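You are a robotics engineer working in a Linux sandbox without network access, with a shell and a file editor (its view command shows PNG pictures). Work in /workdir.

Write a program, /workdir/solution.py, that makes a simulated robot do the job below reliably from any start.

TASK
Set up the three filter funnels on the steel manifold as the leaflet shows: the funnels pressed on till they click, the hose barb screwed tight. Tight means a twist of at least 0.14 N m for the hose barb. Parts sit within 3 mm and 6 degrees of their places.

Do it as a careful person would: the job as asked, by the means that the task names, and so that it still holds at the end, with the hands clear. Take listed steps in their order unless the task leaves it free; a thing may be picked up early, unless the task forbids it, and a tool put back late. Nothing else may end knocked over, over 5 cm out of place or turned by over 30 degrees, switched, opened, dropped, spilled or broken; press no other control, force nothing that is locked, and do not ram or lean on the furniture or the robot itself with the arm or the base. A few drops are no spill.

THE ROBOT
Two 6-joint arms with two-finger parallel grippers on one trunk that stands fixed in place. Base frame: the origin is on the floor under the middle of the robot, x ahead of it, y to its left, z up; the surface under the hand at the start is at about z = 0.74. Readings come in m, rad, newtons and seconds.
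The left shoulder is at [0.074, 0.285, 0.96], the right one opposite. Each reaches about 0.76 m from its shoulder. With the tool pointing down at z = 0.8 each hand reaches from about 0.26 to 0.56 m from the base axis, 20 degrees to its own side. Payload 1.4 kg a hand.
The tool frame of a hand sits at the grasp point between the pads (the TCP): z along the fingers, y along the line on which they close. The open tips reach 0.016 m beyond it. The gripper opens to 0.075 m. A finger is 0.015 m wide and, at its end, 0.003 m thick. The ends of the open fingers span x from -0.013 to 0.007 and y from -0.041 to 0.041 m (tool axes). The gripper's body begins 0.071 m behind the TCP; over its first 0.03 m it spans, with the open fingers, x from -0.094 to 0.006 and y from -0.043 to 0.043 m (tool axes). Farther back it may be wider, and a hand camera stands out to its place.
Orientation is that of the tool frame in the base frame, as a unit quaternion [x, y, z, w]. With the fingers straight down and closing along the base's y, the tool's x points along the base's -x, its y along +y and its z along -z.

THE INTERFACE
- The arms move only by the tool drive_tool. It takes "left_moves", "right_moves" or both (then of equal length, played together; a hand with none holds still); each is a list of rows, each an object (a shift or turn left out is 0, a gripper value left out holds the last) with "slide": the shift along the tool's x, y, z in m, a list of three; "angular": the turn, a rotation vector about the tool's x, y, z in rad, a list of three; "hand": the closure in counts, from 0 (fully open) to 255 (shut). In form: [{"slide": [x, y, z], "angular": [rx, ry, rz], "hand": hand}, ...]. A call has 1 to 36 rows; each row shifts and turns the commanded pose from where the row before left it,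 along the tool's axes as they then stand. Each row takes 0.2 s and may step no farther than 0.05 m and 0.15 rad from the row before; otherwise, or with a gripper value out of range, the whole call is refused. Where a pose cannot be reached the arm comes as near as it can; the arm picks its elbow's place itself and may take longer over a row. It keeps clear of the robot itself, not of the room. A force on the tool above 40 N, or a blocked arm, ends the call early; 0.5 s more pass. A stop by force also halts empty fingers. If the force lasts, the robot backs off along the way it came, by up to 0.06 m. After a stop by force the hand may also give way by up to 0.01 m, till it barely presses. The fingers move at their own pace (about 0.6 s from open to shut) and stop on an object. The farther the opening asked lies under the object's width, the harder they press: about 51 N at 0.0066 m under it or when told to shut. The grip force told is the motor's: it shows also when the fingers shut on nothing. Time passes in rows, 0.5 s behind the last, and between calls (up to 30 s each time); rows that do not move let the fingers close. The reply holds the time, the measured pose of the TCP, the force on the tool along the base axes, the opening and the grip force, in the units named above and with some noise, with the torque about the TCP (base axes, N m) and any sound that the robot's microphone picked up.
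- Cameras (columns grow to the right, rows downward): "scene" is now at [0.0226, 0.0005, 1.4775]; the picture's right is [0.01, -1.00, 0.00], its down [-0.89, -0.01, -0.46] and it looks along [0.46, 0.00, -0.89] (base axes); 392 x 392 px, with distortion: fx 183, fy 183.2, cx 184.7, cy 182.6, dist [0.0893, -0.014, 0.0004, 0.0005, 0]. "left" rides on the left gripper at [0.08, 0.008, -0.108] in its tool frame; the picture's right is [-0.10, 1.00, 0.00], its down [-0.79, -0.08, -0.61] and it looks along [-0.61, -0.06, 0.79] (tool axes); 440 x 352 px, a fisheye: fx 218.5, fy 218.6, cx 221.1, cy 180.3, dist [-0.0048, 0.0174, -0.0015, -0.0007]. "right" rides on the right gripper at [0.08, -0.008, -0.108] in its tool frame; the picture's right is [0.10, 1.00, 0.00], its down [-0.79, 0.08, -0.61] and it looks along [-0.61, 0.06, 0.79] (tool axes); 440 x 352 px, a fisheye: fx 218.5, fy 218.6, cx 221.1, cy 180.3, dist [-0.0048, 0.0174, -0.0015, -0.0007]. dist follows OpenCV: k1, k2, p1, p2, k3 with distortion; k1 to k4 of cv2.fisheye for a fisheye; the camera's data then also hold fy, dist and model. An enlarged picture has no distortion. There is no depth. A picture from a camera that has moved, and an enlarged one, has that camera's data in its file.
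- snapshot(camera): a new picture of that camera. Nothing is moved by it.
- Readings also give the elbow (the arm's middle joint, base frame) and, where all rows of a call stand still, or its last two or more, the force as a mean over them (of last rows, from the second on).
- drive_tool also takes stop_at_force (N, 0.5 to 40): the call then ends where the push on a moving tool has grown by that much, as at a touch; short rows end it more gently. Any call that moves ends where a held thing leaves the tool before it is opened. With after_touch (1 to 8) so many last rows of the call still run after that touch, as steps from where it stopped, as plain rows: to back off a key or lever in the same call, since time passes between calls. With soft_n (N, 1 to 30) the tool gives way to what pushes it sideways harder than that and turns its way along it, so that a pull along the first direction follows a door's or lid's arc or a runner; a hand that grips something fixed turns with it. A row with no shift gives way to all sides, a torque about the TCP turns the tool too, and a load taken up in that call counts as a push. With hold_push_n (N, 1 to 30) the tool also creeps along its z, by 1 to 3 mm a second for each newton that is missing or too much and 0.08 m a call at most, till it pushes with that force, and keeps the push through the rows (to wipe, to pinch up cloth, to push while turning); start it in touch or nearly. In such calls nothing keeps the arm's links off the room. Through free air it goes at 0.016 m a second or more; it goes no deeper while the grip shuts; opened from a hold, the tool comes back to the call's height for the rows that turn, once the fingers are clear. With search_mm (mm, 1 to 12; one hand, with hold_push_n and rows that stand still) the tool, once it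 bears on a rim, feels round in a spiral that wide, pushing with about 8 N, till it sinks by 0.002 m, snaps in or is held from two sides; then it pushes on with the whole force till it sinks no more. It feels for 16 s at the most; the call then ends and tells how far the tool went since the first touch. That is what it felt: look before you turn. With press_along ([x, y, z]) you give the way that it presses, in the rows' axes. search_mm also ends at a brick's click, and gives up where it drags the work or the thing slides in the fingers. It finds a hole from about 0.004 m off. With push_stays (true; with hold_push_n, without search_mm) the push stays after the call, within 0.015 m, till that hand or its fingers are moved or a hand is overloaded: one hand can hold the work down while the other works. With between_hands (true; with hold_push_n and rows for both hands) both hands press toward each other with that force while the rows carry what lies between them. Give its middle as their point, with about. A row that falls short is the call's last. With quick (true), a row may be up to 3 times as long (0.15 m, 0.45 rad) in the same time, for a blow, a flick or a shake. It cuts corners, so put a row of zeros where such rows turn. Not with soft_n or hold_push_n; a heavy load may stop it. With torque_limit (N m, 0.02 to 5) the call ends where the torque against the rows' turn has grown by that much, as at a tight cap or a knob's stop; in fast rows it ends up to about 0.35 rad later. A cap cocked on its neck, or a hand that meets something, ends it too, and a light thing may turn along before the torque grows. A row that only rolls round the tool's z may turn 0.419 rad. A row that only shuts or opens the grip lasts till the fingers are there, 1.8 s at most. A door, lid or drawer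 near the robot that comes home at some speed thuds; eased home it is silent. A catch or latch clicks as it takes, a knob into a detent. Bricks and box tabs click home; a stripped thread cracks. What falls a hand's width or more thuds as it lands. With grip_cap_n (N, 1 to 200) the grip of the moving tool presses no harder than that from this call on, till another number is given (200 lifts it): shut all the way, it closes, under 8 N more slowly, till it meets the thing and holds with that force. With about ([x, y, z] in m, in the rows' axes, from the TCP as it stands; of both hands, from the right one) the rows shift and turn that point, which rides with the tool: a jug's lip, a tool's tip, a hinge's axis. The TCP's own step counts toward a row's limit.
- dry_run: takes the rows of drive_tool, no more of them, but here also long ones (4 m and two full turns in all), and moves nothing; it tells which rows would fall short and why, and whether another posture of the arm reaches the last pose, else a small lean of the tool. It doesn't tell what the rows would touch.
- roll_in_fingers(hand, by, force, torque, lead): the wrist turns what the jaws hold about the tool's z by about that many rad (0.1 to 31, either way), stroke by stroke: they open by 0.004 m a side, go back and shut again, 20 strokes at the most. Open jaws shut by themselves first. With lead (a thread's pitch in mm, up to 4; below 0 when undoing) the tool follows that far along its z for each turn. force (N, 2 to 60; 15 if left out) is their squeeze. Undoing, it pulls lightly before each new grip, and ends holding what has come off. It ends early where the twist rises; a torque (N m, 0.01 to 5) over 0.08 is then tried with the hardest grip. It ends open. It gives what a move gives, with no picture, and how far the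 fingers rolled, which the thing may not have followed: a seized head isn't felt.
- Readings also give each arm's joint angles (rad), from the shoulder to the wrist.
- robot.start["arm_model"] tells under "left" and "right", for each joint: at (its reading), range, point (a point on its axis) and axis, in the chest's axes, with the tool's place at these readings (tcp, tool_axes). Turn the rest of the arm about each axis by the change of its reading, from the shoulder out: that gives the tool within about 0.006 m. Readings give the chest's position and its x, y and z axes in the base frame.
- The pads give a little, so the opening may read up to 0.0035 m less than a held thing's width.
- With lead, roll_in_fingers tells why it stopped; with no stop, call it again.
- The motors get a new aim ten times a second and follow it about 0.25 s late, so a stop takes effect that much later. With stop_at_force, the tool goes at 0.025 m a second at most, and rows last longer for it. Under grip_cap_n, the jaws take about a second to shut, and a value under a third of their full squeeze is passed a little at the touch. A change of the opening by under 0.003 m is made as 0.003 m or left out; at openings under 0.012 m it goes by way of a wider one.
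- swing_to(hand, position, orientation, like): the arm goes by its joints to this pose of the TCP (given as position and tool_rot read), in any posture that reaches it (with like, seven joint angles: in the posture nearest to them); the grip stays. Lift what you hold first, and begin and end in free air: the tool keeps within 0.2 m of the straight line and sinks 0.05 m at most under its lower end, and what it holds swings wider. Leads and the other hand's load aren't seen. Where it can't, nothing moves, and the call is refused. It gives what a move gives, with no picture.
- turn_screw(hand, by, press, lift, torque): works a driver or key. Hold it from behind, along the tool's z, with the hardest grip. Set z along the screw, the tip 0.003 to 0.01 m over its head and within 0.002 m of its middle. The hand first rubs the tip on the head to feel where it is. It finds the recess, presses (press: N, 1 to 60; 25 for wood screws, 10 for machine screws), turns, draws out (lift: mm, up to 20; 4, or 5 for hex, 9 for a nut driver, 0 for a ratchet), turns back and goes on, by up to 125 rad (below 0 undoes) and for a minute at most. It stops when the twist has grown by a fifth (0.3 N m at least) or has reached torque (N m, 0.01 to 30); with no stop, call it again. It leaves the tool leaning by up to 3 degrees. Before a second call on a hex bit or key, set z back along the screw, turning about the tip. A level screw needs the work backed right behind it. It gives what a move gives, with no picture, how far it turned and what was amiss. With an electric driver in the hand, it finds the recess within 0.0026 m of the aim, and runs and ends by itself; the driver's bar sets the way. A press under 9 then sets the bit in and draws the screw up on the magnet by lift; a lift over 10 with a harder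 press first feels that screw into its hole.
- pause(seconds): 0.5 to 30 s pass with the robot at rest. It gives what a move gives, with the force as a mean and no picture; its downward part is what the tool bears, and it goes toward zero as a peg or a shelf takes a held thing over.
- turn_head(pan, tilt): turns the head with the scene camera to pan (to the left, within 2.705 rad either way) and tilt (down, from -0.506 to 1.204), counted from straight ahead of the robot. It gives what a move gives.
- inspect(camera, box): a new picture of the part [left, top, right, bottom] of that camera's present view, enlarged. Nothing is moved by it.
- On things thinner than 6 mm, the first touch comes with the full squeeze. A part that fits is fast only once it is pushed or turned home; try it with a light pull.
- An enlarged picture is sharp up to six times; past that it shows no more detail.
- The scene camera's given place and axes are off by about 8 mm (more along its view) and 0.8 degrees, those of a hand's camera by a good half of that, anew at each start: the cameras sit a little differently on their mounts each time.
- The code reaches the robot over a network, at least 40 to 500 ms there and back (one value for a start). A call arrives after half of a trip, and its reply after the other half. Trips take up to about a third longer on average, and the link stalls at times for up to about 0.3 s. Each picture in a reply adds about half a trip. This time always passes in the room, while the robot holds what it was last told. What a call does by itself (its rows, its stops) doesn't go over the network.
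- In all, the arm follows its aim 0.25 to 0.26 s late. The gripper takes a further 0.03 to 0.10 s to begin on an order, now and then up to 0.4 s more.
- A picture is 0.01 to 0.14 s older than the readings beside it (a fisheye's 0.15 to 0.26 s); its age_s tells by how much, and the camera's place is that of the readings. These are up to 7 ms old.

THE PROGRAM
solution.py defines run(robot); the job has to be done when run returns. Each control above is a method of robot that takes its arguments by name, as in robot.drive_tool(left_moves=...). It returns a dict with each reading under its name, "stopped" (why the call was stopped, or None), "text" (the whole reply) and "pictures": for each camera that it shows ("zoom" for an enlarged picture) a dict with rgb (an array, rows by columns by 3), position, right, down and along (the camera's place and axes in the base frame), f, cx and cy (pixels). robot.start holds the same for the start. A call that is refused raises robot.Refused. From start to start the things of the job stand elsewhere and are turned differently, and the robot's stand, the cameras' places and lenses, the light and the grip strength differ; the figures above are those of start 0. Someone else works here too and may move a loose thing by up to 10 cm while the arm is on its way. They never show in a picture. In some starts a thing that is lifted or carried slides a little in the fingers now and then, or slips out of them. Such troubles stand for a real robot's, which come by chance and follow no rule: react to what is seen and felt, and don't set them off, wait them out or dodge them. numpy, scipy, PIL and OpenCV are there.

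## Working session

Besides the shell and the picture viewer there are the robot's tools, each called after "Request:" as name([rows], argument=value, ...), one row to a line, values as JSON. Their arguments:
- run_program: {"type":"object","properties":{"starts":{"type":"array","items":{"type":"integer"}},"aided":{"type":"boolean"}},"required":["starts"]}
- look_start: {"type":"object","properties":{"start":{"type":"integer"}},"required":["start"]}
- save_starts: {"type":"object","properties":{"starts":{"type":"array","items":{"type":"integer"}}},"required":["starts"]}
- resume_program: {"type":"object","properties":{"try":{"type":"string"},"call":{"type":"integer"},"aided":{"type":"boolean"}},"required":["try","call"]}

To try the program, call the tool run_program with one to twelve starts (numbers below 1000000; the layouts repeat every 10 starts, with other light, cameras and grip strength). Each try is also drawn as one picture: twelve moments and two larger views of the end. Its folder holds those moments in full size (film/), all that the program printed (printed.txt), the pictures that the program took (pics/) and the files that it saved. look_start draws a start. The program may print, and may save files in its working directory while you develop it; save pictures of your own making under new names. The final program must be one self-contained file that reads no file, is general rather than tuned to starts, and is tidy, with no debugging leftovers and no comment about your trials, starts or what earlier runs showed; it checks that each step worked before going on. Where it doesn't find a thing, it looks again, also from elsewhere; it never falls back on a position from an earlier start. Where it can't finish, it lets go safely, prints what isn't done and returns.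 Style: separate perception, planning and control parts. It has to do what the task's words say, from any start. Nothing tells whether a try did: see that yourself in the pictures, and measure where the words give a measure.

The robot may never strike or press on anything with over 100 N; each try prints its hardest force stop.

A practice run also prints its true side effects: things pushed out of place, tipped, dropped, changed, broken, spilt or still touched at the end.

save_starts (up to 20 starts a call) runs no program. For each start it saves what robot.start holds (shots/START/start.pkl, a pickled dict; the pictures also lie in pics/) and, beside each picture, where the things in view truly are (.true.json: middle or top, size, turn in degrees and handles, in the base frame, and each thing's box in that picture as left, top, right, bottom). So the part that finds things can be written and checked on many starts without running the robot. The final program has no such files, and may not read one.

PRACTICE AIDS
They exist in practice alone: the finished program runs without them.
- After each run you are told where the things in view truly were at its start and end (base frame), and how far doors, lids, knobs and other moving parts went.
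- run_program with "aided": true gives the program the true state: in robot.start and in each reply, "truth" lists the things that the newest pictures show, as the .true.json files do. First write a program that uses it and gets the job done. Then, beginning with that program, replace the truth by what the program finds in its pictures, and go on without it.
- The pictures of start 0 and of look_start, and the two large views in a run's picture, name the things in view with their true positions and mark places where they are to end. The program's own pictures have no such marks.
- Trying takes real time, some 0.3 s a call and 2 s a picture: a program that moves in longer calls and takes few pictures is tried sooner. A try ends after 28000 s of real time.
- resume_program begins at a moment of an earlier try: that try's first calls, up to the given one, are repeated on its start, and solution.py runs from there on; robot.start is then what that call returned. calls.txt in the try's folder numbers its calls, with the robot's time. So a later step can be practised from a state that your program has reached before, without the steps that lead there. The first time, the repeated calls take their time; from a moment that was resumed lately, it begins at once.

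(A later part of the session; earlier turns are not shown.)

View /workdir/tmp/a.png

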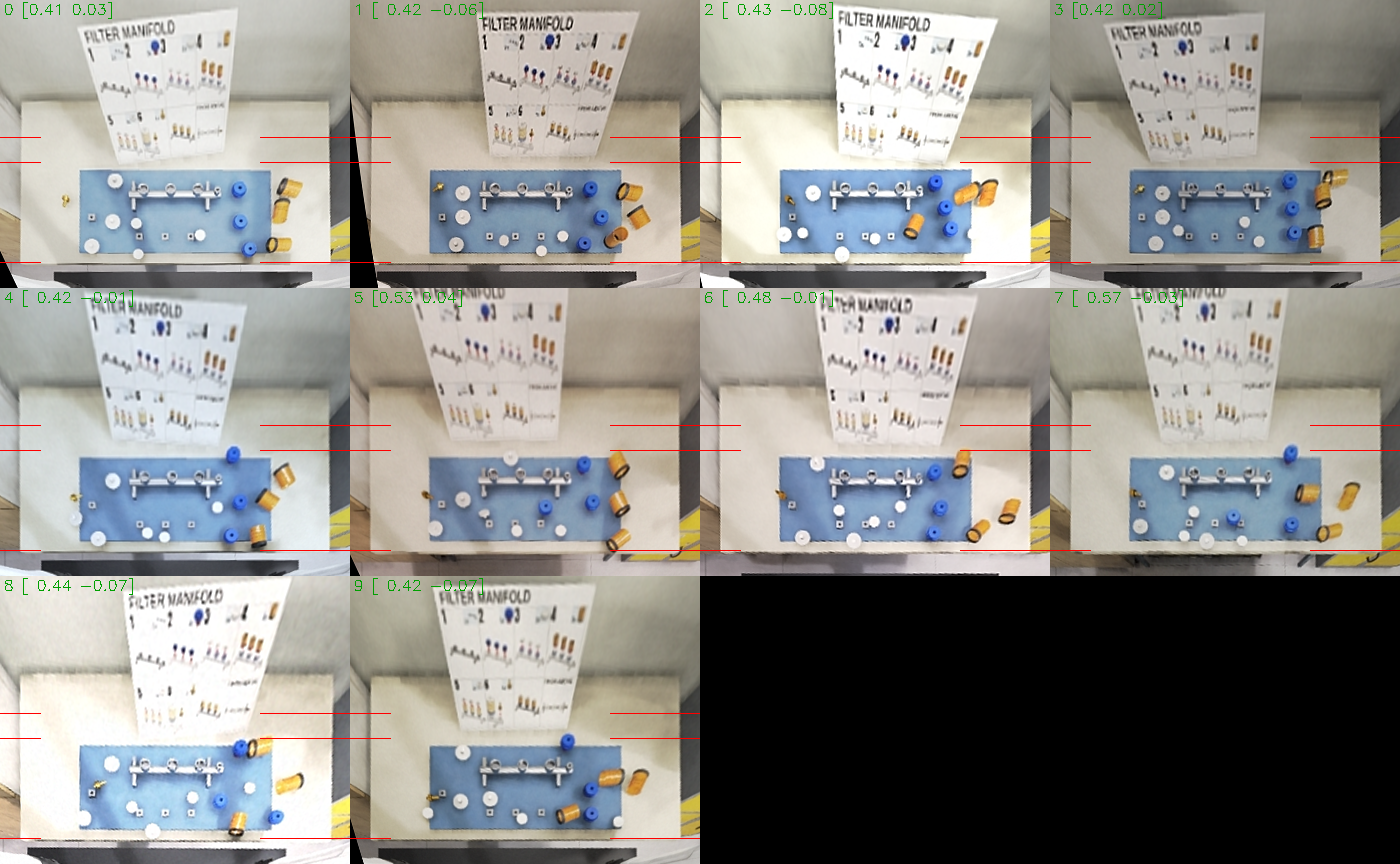

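```bash
cd /workdir && wc -l src/*.py solution.py && cat src/a_geom.py src/b_models.py
```

```text
   244 src/a_geom.py
   223 src/b_models.py
   366 src/d_pic.py
   241 src/e_world.py
    95 src/e_zeyes.py
   266 src/f_plan.py
   118 src/g_ctrl.py
   376 src/h_job.py
  1929 solution.py
  3858 total
"""Sets up three filter funnels and a hose barb on a steel manifold."""
import itertools

import cv2
import numpy as np
from scipy.spatial import ConvexHull
from scipy.spatial.transform import Rotation


class Stuck(Exception):
    """A step can't be done as things stand."""


# ----------------------------------------------------------------------------
# Geometry
# ----------------------------------------------------------------------------
MM = 0.001
DEG = np.pi / 180
EX, EY, UP = np.eye(3)
norm = np.linalg.norm


def unit(v):
    v = np.asarray(v, float)
    return v / (norm(v, axis=-1, keepdims=True) + 1e-12)


def rot(w):
    return cv2.Rodrigues(np.asarray(w, float))[0]


def rotvec(R):
    w = 0.5 * np.array([R[2, 1] - R[1, 2], R[0, 2] - R[2, 0], R[1, 0] - R[0, 1]])
    sin, cos = norm(w), 0.5 * (R[0, 0] + R[1, 1] + R[2, 2] - 1)
    if cos < -0.9:
        return Rotation.from_matrix(R).as_rotvec()
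    return w * (np.arctan2(sin, cos) / sin if sin > 1e-9 else 1.0)


def frame(p=(0, 0, 0), R=np.eye(3)):
    T = np.eye(4)
    T[:3, :3], T[:3, 3] = R, p
    return T


def inv(T):
    return frame(-T[:3, 3] @ T[:3, :3], T[:3, :3].T)


def carry(T, points):
    return np.asarray(points) @ T[:3, :3].T + T[:3, 3]


def twist(x):
    """The frame made by the shift x[:3] and the rotation vector x[3:]."""
    return frame(x[:3], rot(x[3:]))


def untwist(T):
    return np.concatenate([T[:3, 3], rotvec(T[:3, :3])])


def shifted(T, d):
    T = np.array(T)
    T[..., :3, 3] += d
    return T


def turned(T, w, about):
    """T turned by the rotation vector w round a point."""
    R = rot(w)
    return frame(about + R @ (T[:3, 3] - about), R @ T[:3, :3])


def swing(a, b):
    """The least rotation vector that takes direction a to direction b."""
    w = np.cross(a, b)
    if norm(w) < 1e-9:
        w = np.cross(a, EX if abs(a[0]) < 0.9 else EY)
    return unit(w) * angle(a, b)


def angle(a, b):
    return np.arctan2(norm(np.cross(a, b)), np.dot(a, b))


def axis_frame(p, axis):
    return frame(p, rot(swing(UP, axis)))


def heading(yaw):
    return np.array([np.cos(yaw), np.sin(yaw), 0.0])


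def level(v):
    return np.array([v[0], v[1], 0.0])


def ramp(x, low, high):
    return np.clip((x - low) / (high - low), 0, 1)


def adjoint(T):
    """The matrix that takes a twist in T's own axes to a twist in the outer frame."""
    A = np.zeros((6, 6))
    A[:3, :3] = A[3:, 3:] = T[:3, :3]
    A[:3, 3:] = np.cross(T[:3, 3], T[:3, :3].T).T
    return A


def spin(axis, angles):
    """Frames turned about one coordinate axis (0, 1 or 2), one for each angle."""
    i, j = (axis + 1) % 3, (axis + 2) % 3
    T = np.zeros(np.shape(angles) + (4, 4))
    T[..., axis, axis] = T[..., 3, 3] = 1
    T[..., i, i] = T[..., j, j] = np.cos(angles)
    T[..., j, i] = np.sin(angles)
    T[..., i, j] = -T[..., j, i]
    return T


def pierce(cylinder, eye, points, grow):
    """The share of the way from eye to each point at which it enters a cylinder; 1 if it doesn't."""
    at, z0, z1, r = cylinder
    e, d = (eye - at[:3, 3]) @ at[:3, :3], (points - eye) @ at[:3, :3] + 1e-12
    a, b = d[:, 0] ** 2 + d[:, 1] ** 2, d[:, :2] @ e[:2]
    disc = b * b - a * (e[:2] @ e[:2] - (r + grow) ** 2)
    root = np.sqrt(np.maximum(disc, 0))
    t0, t1 = (z0 - grow - e[2]) / d[:, 2], (z1 + grow - e[2]) / d[:, 2]
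    enter = np.maximum(np.maximum((-b - root) / a, np.minimum(t0, t1)), 0)
    leave = np.minimum(np.minimum((-b + root) / a, np.maximum(t0, t1)), 1)
    return np.where(enter < leave, enter, 1.0)


def unscreened(eye, points, screens):
    """Which points eye sees past all the screens, given as shapes with their poses."""
    seen = np.ones(len(points), bool)
    for shape, pose in screens:
        back = inv(pose)
        seen[seen] = ~shape.hides(carry(back, eye), carry(back, points[seen]), -0.15 * MM)
    return seen


class Shape:
    """A body of cylinders and convex blocks, with the edges that a camera sees on it.

    It is built in mm and answers in m.
    """

    def __init__(self):
        self.cylinders, self.blocks, self.rings, self.flanks, self.lines = [], [], [], [], []
        self.skin = np.zeros((0, 3))

    def _cover(self, points):
        self.skin = np.unique(np.vstack([self.skin, points]).round(6), axis=0)
        self.low, self.high = self.skin.min(0), self.skin.max(0)
        self.middle = (self.low + self.high) / 2
        self.reach = norm(self.skin - self.middle, axis=1).max()

    def ring(self, z, r, at=np.eye(4)):
        self.rings.append((at, z * MM, r * MM))
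        return self

    def polyline(self, points):
        self.lines += list(zip(np.array(points[:-1]) * MM, np.array(points[1:]) * MM))
        self._cover(np.array(points) * MM)
        return self

    def cylinder(self, z0, z1, r, at=np.eye(4), bevel=(0, 0), ends=(True, True), taper=0):
        """Adds a cylinder along the z axis of `at`; `ends` tells which rims show as edges."""
        self.cylinders.append((at, (z0 + bevel[0]) * MM, (z1 - bevel[1]) * MM, (r - taper) * MM))
        self.flanks.append((*self.cylinders[-1], r * MM))
        for z, cut, inward, drawn in zip((z0, z1), bevel, (1, -1), ends):
            if drawn:
                self.ring(z + inward * cut, r, at)
            if drawn and cut:
                self.ring(z, r - cut, at)
        around = spin(2, np.linspace(0, 2 * np.pi, 16 if r > 12 else 8, endpoint=False))[:, :3, 0]
        heights = np.linspace(z0, z1, 2 + int((z1 - z0) / 20))
        self._cover(carry(at, np.vstack([r * around + z * UP for z in heights]) * MM))
        return self

    def block(self, corners, spacing=20):
        """Adds the convex hull of the corners; the skin gets points along its edges."""
        corners = np.array(corners) * MM
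        hull = ConvexHull(corners)
        self.blocks.append(np.unique(hull.equations.round(7), axis=0))
        sides = {tuple(sorted(pair)) for face in hull.simplices for pair in itertools.combinations(face, 2)}
        for a, b in corners[np.array(sorted(sides))]:
            corners = np.vstack([corners, np.linspace(a, b, 2 + int(norm(b - a) / (spacing * MM)))[1:-1]])
        self._cover(corners)
        return self

    def box(self, low, high, uprights=True, spacing=20):
        (x0, y0, z0), (x1, y1, z1) = low, high
        outline = [(x0, y0), (x1, y0), (x1, y1), (x0, y1)]
        self.polyline([(x, y, z1) for x, y in outline + outline[:1]])
        for x, y in outline if uprights else []:
            self.polyline([(x, y, z0), (x, y, z1)])
        return self.block(list(itertools.product(*zip(low, high))), spacing)

    def edges(self, eye, step):
        """Points and tangents on the creases and on the outline, as far as eye sees them."""
        points, tangents, lines = [], [], list(self.lines)
        for at, z, r in self.rings:
            count = int(np.clip(2 * np.pi * r / step, 8, 90)) if r > min(1.8 * step, 7 * MM) else 0
            a = np.linspace(0, 2 * np.pi, count, endpoint=False)
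            c, s = np.cos(a)[:, None], np.sin(a)[:, None]
            points.append(at[:3, 3] + z * at[:3, 2] + r * (c * at[:3, 0] + s * at[:3, 1]))
            tangents.append(c * at[:3, 1] - s * at[:3, 0])
        for at, z0, z1, r1, r0 in self.flanks:
            x, y, z = (eye - at[:3, 3]) @ at[:3, :3]
            cos = (r0 + (r1 - r0) * (z - z0) / (z1 - z0)) / (np.hypot(x, y) + 1e-9)
            for a in np.arctan2(y, x) + np.arccos(cos) * np.array([-1, 1]) if abs(cos) < 0.95 else []:
                lines.append(carry(at, np.outer([r0, r1], heading(a)) + np.outer([z0, z1], UP)))
        for a, b in lines:
            n = int(np.clip(norm(np.cross(b - a, unit(a + b - 2 * eye))) / step, 1, 60))
            points.append(a + (np.arange(n)[:, None] + 0.5) / n * (b - a))
            tangents.append(np.tile(unit(b - a), (n, 1)))
        points, tangents = np.vstack(points), np.vstack(tangents)
        seen = ~self.hides(eye, points, -0.15 * MM)
        return points[seen], tangents[seen]

    def hides(self, eye, points, grow):
        """Which points lie behind this body, grown by `grow`, as seen from eye."""
        hidden = np.zeros(len(points), bool)
        for cylinder in self.cylinders:
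            hidden |= pierce(cylinder, eye, points, grow) < 1
        for planes in self.blocks:
            rate = (points - eye) @ planes[:, :3].T + 1e-12
            t = (grow - planes[:, 3] - planes[:, :3] @ eye) / rate
            hidden |= np.where(rate < 0, t, 0).max(1, initial=0) < np.where(rate > 0, t, 1).min(1, initial=1)
        return hidden

    def distance(self, points):
        """A lower bound on each point's signed distance from the body."""
        best = np.full(len(points), np.inf)
        for planes in self.blocks:
            best = np.minimum(best, (planes[:, :3] @ points.T + planes[:, 3:]).max(0))
        for at, z0, z1, r in self.cylinders:
            p = (points - at[:3, 3]) @ at[:3, :3]
            a, b = np.hypot(p[:, 0], p[:, 1]) - r, np.maximum(z0 - p[:, 2], p[:, 2] - z1)
            best = np.minimum(best, np.where(np.minimum(a, b) > 0, np.hypot(a, b), np.maximum(a, b)))
        return best


# ----------------------------------------------------------------------------
# Models of the kit and of the robot
# ----------------------------------------------------------------------------
SIDES = {"left": 1, "right": -1}
TABLE_HEIGHT, BOARD_THICKNESS = 0.74, 8 * MM
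CUPS, PORT = (-100 * MM, 0.0, 100 * MM), -172 * MM
LEAFLET = 0.2   # from the board's middle to the leaflet's foot
UPSIDE_DOWN = [*range(100, 151, 5), *range(-150, -99, 5)]   # pitches of the fingers on a part that lies on its head
HOLDERS = ((-105.1, -60), (-105.1, 40.1), (-105.1, 140.2), (-30, 325.3))


class Grip:
    """A way to hold a round part: across it at some height, with the fingers pitched against its axis.

    `pad` is the spot on the pads that meets the part; the fingertips keep between the heights `span`.
    A spare grip only serves to get a part out of a tight spot.
    """

    def __init__(self, pitch, height, width, pad=(0, 0, 9), span=(-99, 99), cost=0.0, spare=False):
        self.pitch, self.width, self.cost, self.spare = pitch * DEG, width * MM, cost + 12 * spare, spare
        turn = spin(1, np.pi + self.pitch)
        tips = height + (np.array([(6.3, 0, 15.6), (-5, 0, 15.6)]) - pad) @ turn[:3, 2]
        height += max(span[0] - tips.min(), 0) if abs(pitch) < 90 else min(span[1] - tips.max(), 0)
        self.local = shifted(turn, (pad - height * turn[:3, 2]) * MM)   # the part's pose in the tool frame


def grips(pitches, *args, **options):
    return [Grip(pitch, *args, **options) for pitch in pitches]


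class Kind:
    """One sort of part. All are round; z runs from the foot up the axis."""

    def __init__(self, name, shape, paint, holds, rests, stands, seat, depth, weight, push, topple=None, places=CUPS):
        self.name, self.shape, self.grips = name, shape, holds
        self.height, self.radius = shape.high[2], shape.high[0]
        self.paint = paint                    # the colour of each cylinder; none for a bore
        self.rests = np.array(rests) * DEG    # tilts at which it can lie still, the likeliest first
        self.stands = np.array(stands) * DEG  # tilts at which the robot may put it down
        self.topple = topple                  # a tilt from which it falls to a better one, and that one
        self.places = places                  # where along the manifold one of them belongs
        self.seat = seat * MM                 # height of its foot in the finished manifold
        self.depth = depth * MM               # how far it goes into its seat
        self.weight = weight                  # in newtons
        self.push = push                      # the most newtons that it takes to bring it home


def barb_shape():
    shape = Shape().cylinder(0, 10, 4.9, bevel=(1, 0), ends=(True, False)).cylinder(10, 22, 12.85, ends=(False, False))
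    for z in (24.4, 30.4, 36.4, 42.4):
        shape.cylinder(z, min(z + 6, 48), 5.3, ends=(True, False), taper=1.6)
    return shape.ring(10, 12.5).ring(22, 12.5).ring(48, 3.8)


BASE = Kind("filter base",
            Shape().cylinder(0, 27, 13.45, bevel=(2, 0), ends=(True, False)).cylinder(26.8, 34.6, 27)
            .cylinder(34.6, 43, 22.7).ring(43, 6.3),
            ("dark", "blue", "blue"),
            grips([*range(-50, 76, 5), *UPSIDE_DOWN], 31, 54, (0, 0, 7), (-99, 40))
            + grips(range(130, 271, 10), 11, 27, spare=True),
            rests=(0, 62, 180), stands=[0, 62], seat=43, depth=17, weight=0.4, push=12, topple=(78, 62))
SUPPORT = Kind("filter support",
               Shape().cylinder(0, 11.7, 5, bevel=(1, 0), ends=(True, False)).cylinder(11.7, 19, 20),
               ("white",) * 2,
               grips([*range(-35, 66, 5), *UPSIDE_DOWN], 15.3, 40, span=(12.5, 16.5))
               + grips(range(135, 226, 15), 3, 10, (0, 0, 11), spare=True),
               rests=(0, 35, 180, 90), stands=[0], seat=74.5, depth=12, weight=0.1, push=6, topple=(74, 35))
FUNNEL = Kind("filter funnel",
              Shape().cylinder(0, 12.2, 27.8).cylinder(12.2, 70, 27, ends=(False, True)).cylinder(-0.1, 70.1, 23.6)
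              .ring(30.3, 27.1).ring(43.4, 27.1).ring(56.4, 27.1),
              ("dark", "amber", None),
              grips(range(-120, 121, 6), 42, 54, (-3, 0, 0)) + grips(range(-96, 97, 6), 54, 54, (0, 0, 7), cost=0.6)
              + grips(range(-135, 136, 15), 62, 54, (0, 0, 7), spare=True)
              + grips(range(45, 316, 15), 7, 55.6, (0, 0, 7), spare=True),
              rests=(91, 0, 180), stands=[91, 0], seat=78, depth=8, weight=0.4, push=28)
LID = Kind("funnel lid",
           Shape().cylinder(0, 7.3, 22.6, ends=(True, False)).cylinder(7.3, 9.7, 28.5).cylinder(9.7, 25, 8, bevel=(0, 1.5)),
           ("white",) * 3,
           grips(range(-25, 66, 5), 19, 16, span=(13, 99)) + grips(UPSIDE_DOWN, 8.5, 57, (0, 0, 7))
           + grips(range(-50, -29, 5), 21, 16, (0, 0, 13), (13, 99), spare=True),
           rests=(0, 18, 144, 180), stands=[0, 144], seat=141.5, depth=7, weight=0.15, push=6, topple=(62, 0))
BARB = Kind("hose barb", barb_shape(), ("amber",) * 6,
            grips(range(-120, 121, 6), 16, 26) + grips(range(-60, 106, 15), 37, 10, spare=True)
            + grips(range(135, 226, 15), 2.5, 10, (0, 0, 11), spare=True),
            rests=(90, 108, 52, 0), stands=[90], seat=44, depth=10, weight=0.6, push=3, places=[PORT])
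STEPS = (BASE, SUPPORT, FUNNEL, LID, BARB)


def board_shape():
    shape = Shape().box((-165, -380, -8), (165, 380, 0), uprights=False, spacing=60)
    for x, y in HOLDERS:
        shape.box((x - 12.6, y - 12.6, 0), (x + 12.6, y + 12.6, 13)).ring(13, 5.4, frame([x * MM, y * MM, 0]))
    return shape


def manifold_shape():
    shape = Shape().cylinder(-189, 160, 13, axis_frame([0, 0, 26 * MM], EY))
    for y in (-140, 145):
        shape.box((-55, y - 6.5, 0), (55, y + 6.5, 21.7))
    for y in CUPS:
        shape.cylinder(42.3, 60, 18.4, frame(y * EY)).ring(60, 14.4, frame(y * EY))
    return shape.cylinder(36, 54, 11, frame(PORT * EY), ends=(False, True)).ring(54, 5.4, frame(PORT * EY)).ring(41, 11.1, frame(PORT * EY))


def finger_shape(side):
    """One finger in the tool frame, with its pad at y = 0."""
    cuts = [(15.6, -5, 3), (-11, -28, 7), (-37, -56, 17), (-50, -92, 23), (-66, -94, 23)]
    slices = [[(x, side * y, z) for x in (6.3, back) for y in (0, thick)] for z, back, thick in cuts]
    shape = Shape()
    for a, b, spacing in zip(slices, slices[1:], (6, 14, 30, 40)):
        shape.block(a + b, spacing)
    return shape


def finger_outline(width):
    """The outline of both fingers as the hand's own camera sees it."""
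    line = np.array([(6.7, 22.3, -48.1), (6.6, 9.4, -17.3), (6.3, 7.4, -11.3), (6.3, 2.6, 15.6), (5.4, 0.2, 15.6),
                     (-4.8, 0.1, 15.5), (-16.3, 0, 2.3), (-29.7, 0.9, -12.9), (-54, 2.5, -36.7)])
    line[:, 1] += width / MM / 2
    return Shape().polyline(line).polyline(line * (1, -1, 1))


FINGERS = {side: finger_shape(side) for side in (1, -1)}
PALM = (Shape().box((-94, -44, -92), (6, 44, -64), spacing=30)
        .cylinder(-200, -92, 32, frame([-44 * MM, 0, 0]))
        .box((-15, -13, -128), (75, 13, -110), spacing=30).box((68, -22, -135), (105, 22, -99)))
LIMB = Shape().cylinder(-40, 300, 55)
FULL_OPENING = 75 * MM


def hand_corners(width):
    """The points of the hand that stand out most."""
    half = width / MM / 2
    corners = np.array([(6.3, half + 3, 15.6), (-5, half + 3, 15.6), (-92, half + 23, -50), (-94, half + 23, -70),
                        (6, half + 23, -50), (6, half + 23, -70), (105, 22, -99), (105, 22, -135), (-76, 20, -200)])
    return np.vstack([corners, corners * (1, -1, 1)]) * MM


class Arm:
    """Kinematics of one arm. Its joints: swivel, shoulder, elbow, wrist, side tilt and roll."""

    STIFFNESS = np.array([75, 75, 75, 11, 11, 11])   # N m / rad
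    MOST_LAG, MOST_LASTING_LAG = 0.29, 0.17          # farther behind its aim, the tool counts as blocked
    LEAST_ELBOW_BEND = 0.2
    MOST_SWIVEL = 1.25                               # farther inward, the upper arm meets the trunk
    PLATFORM, GIRTH = (0.167, 0.912), 0.053          # its front and top; the upper arm's radius

    def __init__(self, model, chest):
        used = [j for j, axis in enumerate(model["axis"]) if norm(axis) > 0.5]
        points, axes = np.array(model["point"])[used] + chest, unit(np.array(model["axis"])[used])
        tool = frame(model["tcp"] + chest, Rotation.from_matrix(np.transpose(model["tool_axes"])).as_matrix())
        wrist = points[5] + axes[5] * ((points[4] - points[5]) @ axes[5])
        self.base = level(points[0]) + points[1, 2] * UP
        self.offset = norm(points[1] - self.base)
        self.links = norm([points[2] - points[1], points[3] - points[2], wrist - points[3]], axis=1)
        self.tcp = (tool[:3, 3] - wrist) @ tool[:3, :3]
        q = self.joints(tool)
        sense = np.sign((self.screws(q)[3:].T * axes).sum(1))
        room = np.array(model["range"])[used] - np.array(model["at"])[used, None]
        self.stops = np.sort(q[:, None] + sense[:, None] * room)
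        self.set_limits(np.zeros(6))

    def set_limits(self, offsets):
        """The stops bound the readings, and also the true angles, which are off from these by the offsets."""
        self.limits = self.stops - np.column_stack([np.minimum(offsets, 0), np.maximum(offsets, 0)])
        self.limits[2, 0] = self.LEAST_ELBOW_BEND
        self.limits[0] = np.sort(np.sign(self.base[1]) * np.array([-self.MOST_SWIVEL, np.pi / 2]))

    def joints(self, T):
        """Joint angles for tool poses; beyond reach, the elbow comes out straight."""
        wrist = T[..., :3, 3] - T[..., :3, :3] @ self.tcp - self.base
        swivel = np.arctan2(wrist[..., 1], wrist[..., 0])
        R = spin(2, -swivel) @ T
        pitch = np.arctan2(R[..., 0, 2], R[..., 2, 2]) % (2 * np.pi)
        tilt, roll = np.arcsin(np.clip(-R[..., 1, 2], -1, 1)), np.arctan2(R[..., 1, 0], R[..., 1, 1])
        upper, fore, last = self.links
        out = np.hypot(wrist[..., 0], wrist[..., 1]) - self.offset - last * np.sin(pitch)
        up = wrist[..., 2] - last * np.cos(pitch)
        elbow = np.arccos(np.clip((out ** 2 + up ** 2 - upper ** 2 - fore ** 2) / (2 * upper * fore), -1, 1))
        shoulder = np.arctan2(out, up) - np.arctan2(fore * np.sin(elbow), upper + fore * np.cos(elbow))
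        return np.stack([swivel, shoulder, elbow, pitch - shoulder - elbow, tilt, roll], -1)

    def knuckles(self, q):
        """The shoulder, the elbow and the two wrist points."""
        lean = np.cumsum(q[..., 1:4], -1)
        out = self.offset + np.insert(np.cumsum(self.links * np.sin(lean), -1), 0, 0, -1)
        up = np.insert(np.cumsum(self.links * np.cos(lean), -1), 0, 0, -1)
        return self.base + np.stack([out * np.cos(q[..., :1]), out * np.sin(q[..., :1]), up], -1)

    def pose(self, q):
        T = spin(2, q[..., 0]) @ spin(1, q[..., 1:4].sum(-1)) @ spin(0, q[..., 4]) @ spin(2, q[..., 5])
        T[..., :3, 3] = self.knuckles(q)[..., 3, :] + T[..., :3, :3] @ self.tcp
        return T

    def screws(self, q):
        """The twist of the tool in the base frame per turn of each joint, as columns."""
        wrist = spin(2, q[..., 0]) @ spin(1, q[..., 1:4].sum(-1))
        across = wrist[..., :3, 1]
        axes = np.stack([0 * across + UP, across, across, across, wrist[..., :3, 0], self.pose(q)[..., :3, 2]], -2)
        points = np.insert(self.knuckles(q)[..., [0, 1, 2, 3, 3], :], 0, self.base, -2)
        return np.concatenate([np.cross(points, axes), axes], -1).swapaxes(-1, -2)

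    def room(self, q):
        """How far the nearest joint is from its limit."""
        return np.minimum(q - self.limits[:, 0], self.limits[:, 1] - q).min(-1)

    def within(self, q, margin=0.04):
        """The nearest posture that keeps off the joints' limits."""
        return np.clip(q, *(self.limits + (margin, -margin)).T)

    def lag(self, q, aim):
        return norm((self.pose(aim) - self.pose(q))[..., :3, 3], axis=-1)

    def clearance(self, q):
        """How far the hand is from the room that is kept free round the robot's platform and upper arm."""
        T, knuckles = self.pose(q), self.knuckles(q)
        points = hand_corners(FULL_OPENING) @ T[..., :3, :3].swapaxes(-1, -2) + T[..., None, :3, 3]
        upper, out = knuckles[..., 1:2, :] - knuckles[..., :1, :], points - knuckles[..., :1, :]
        along = np.clip((out * upper).sum(-1, keepdims=True) / self.links[0] ** 2, 0, 1)
        from_platform = np.maximum(points[..., 0] - self.PLATFORM[0], points[..., 2] - self.PLATFORM[1])
        return np.minimum(from_platform, norm(out - along * upper, axis=-1) - self.GIRTH).min(-1)
```

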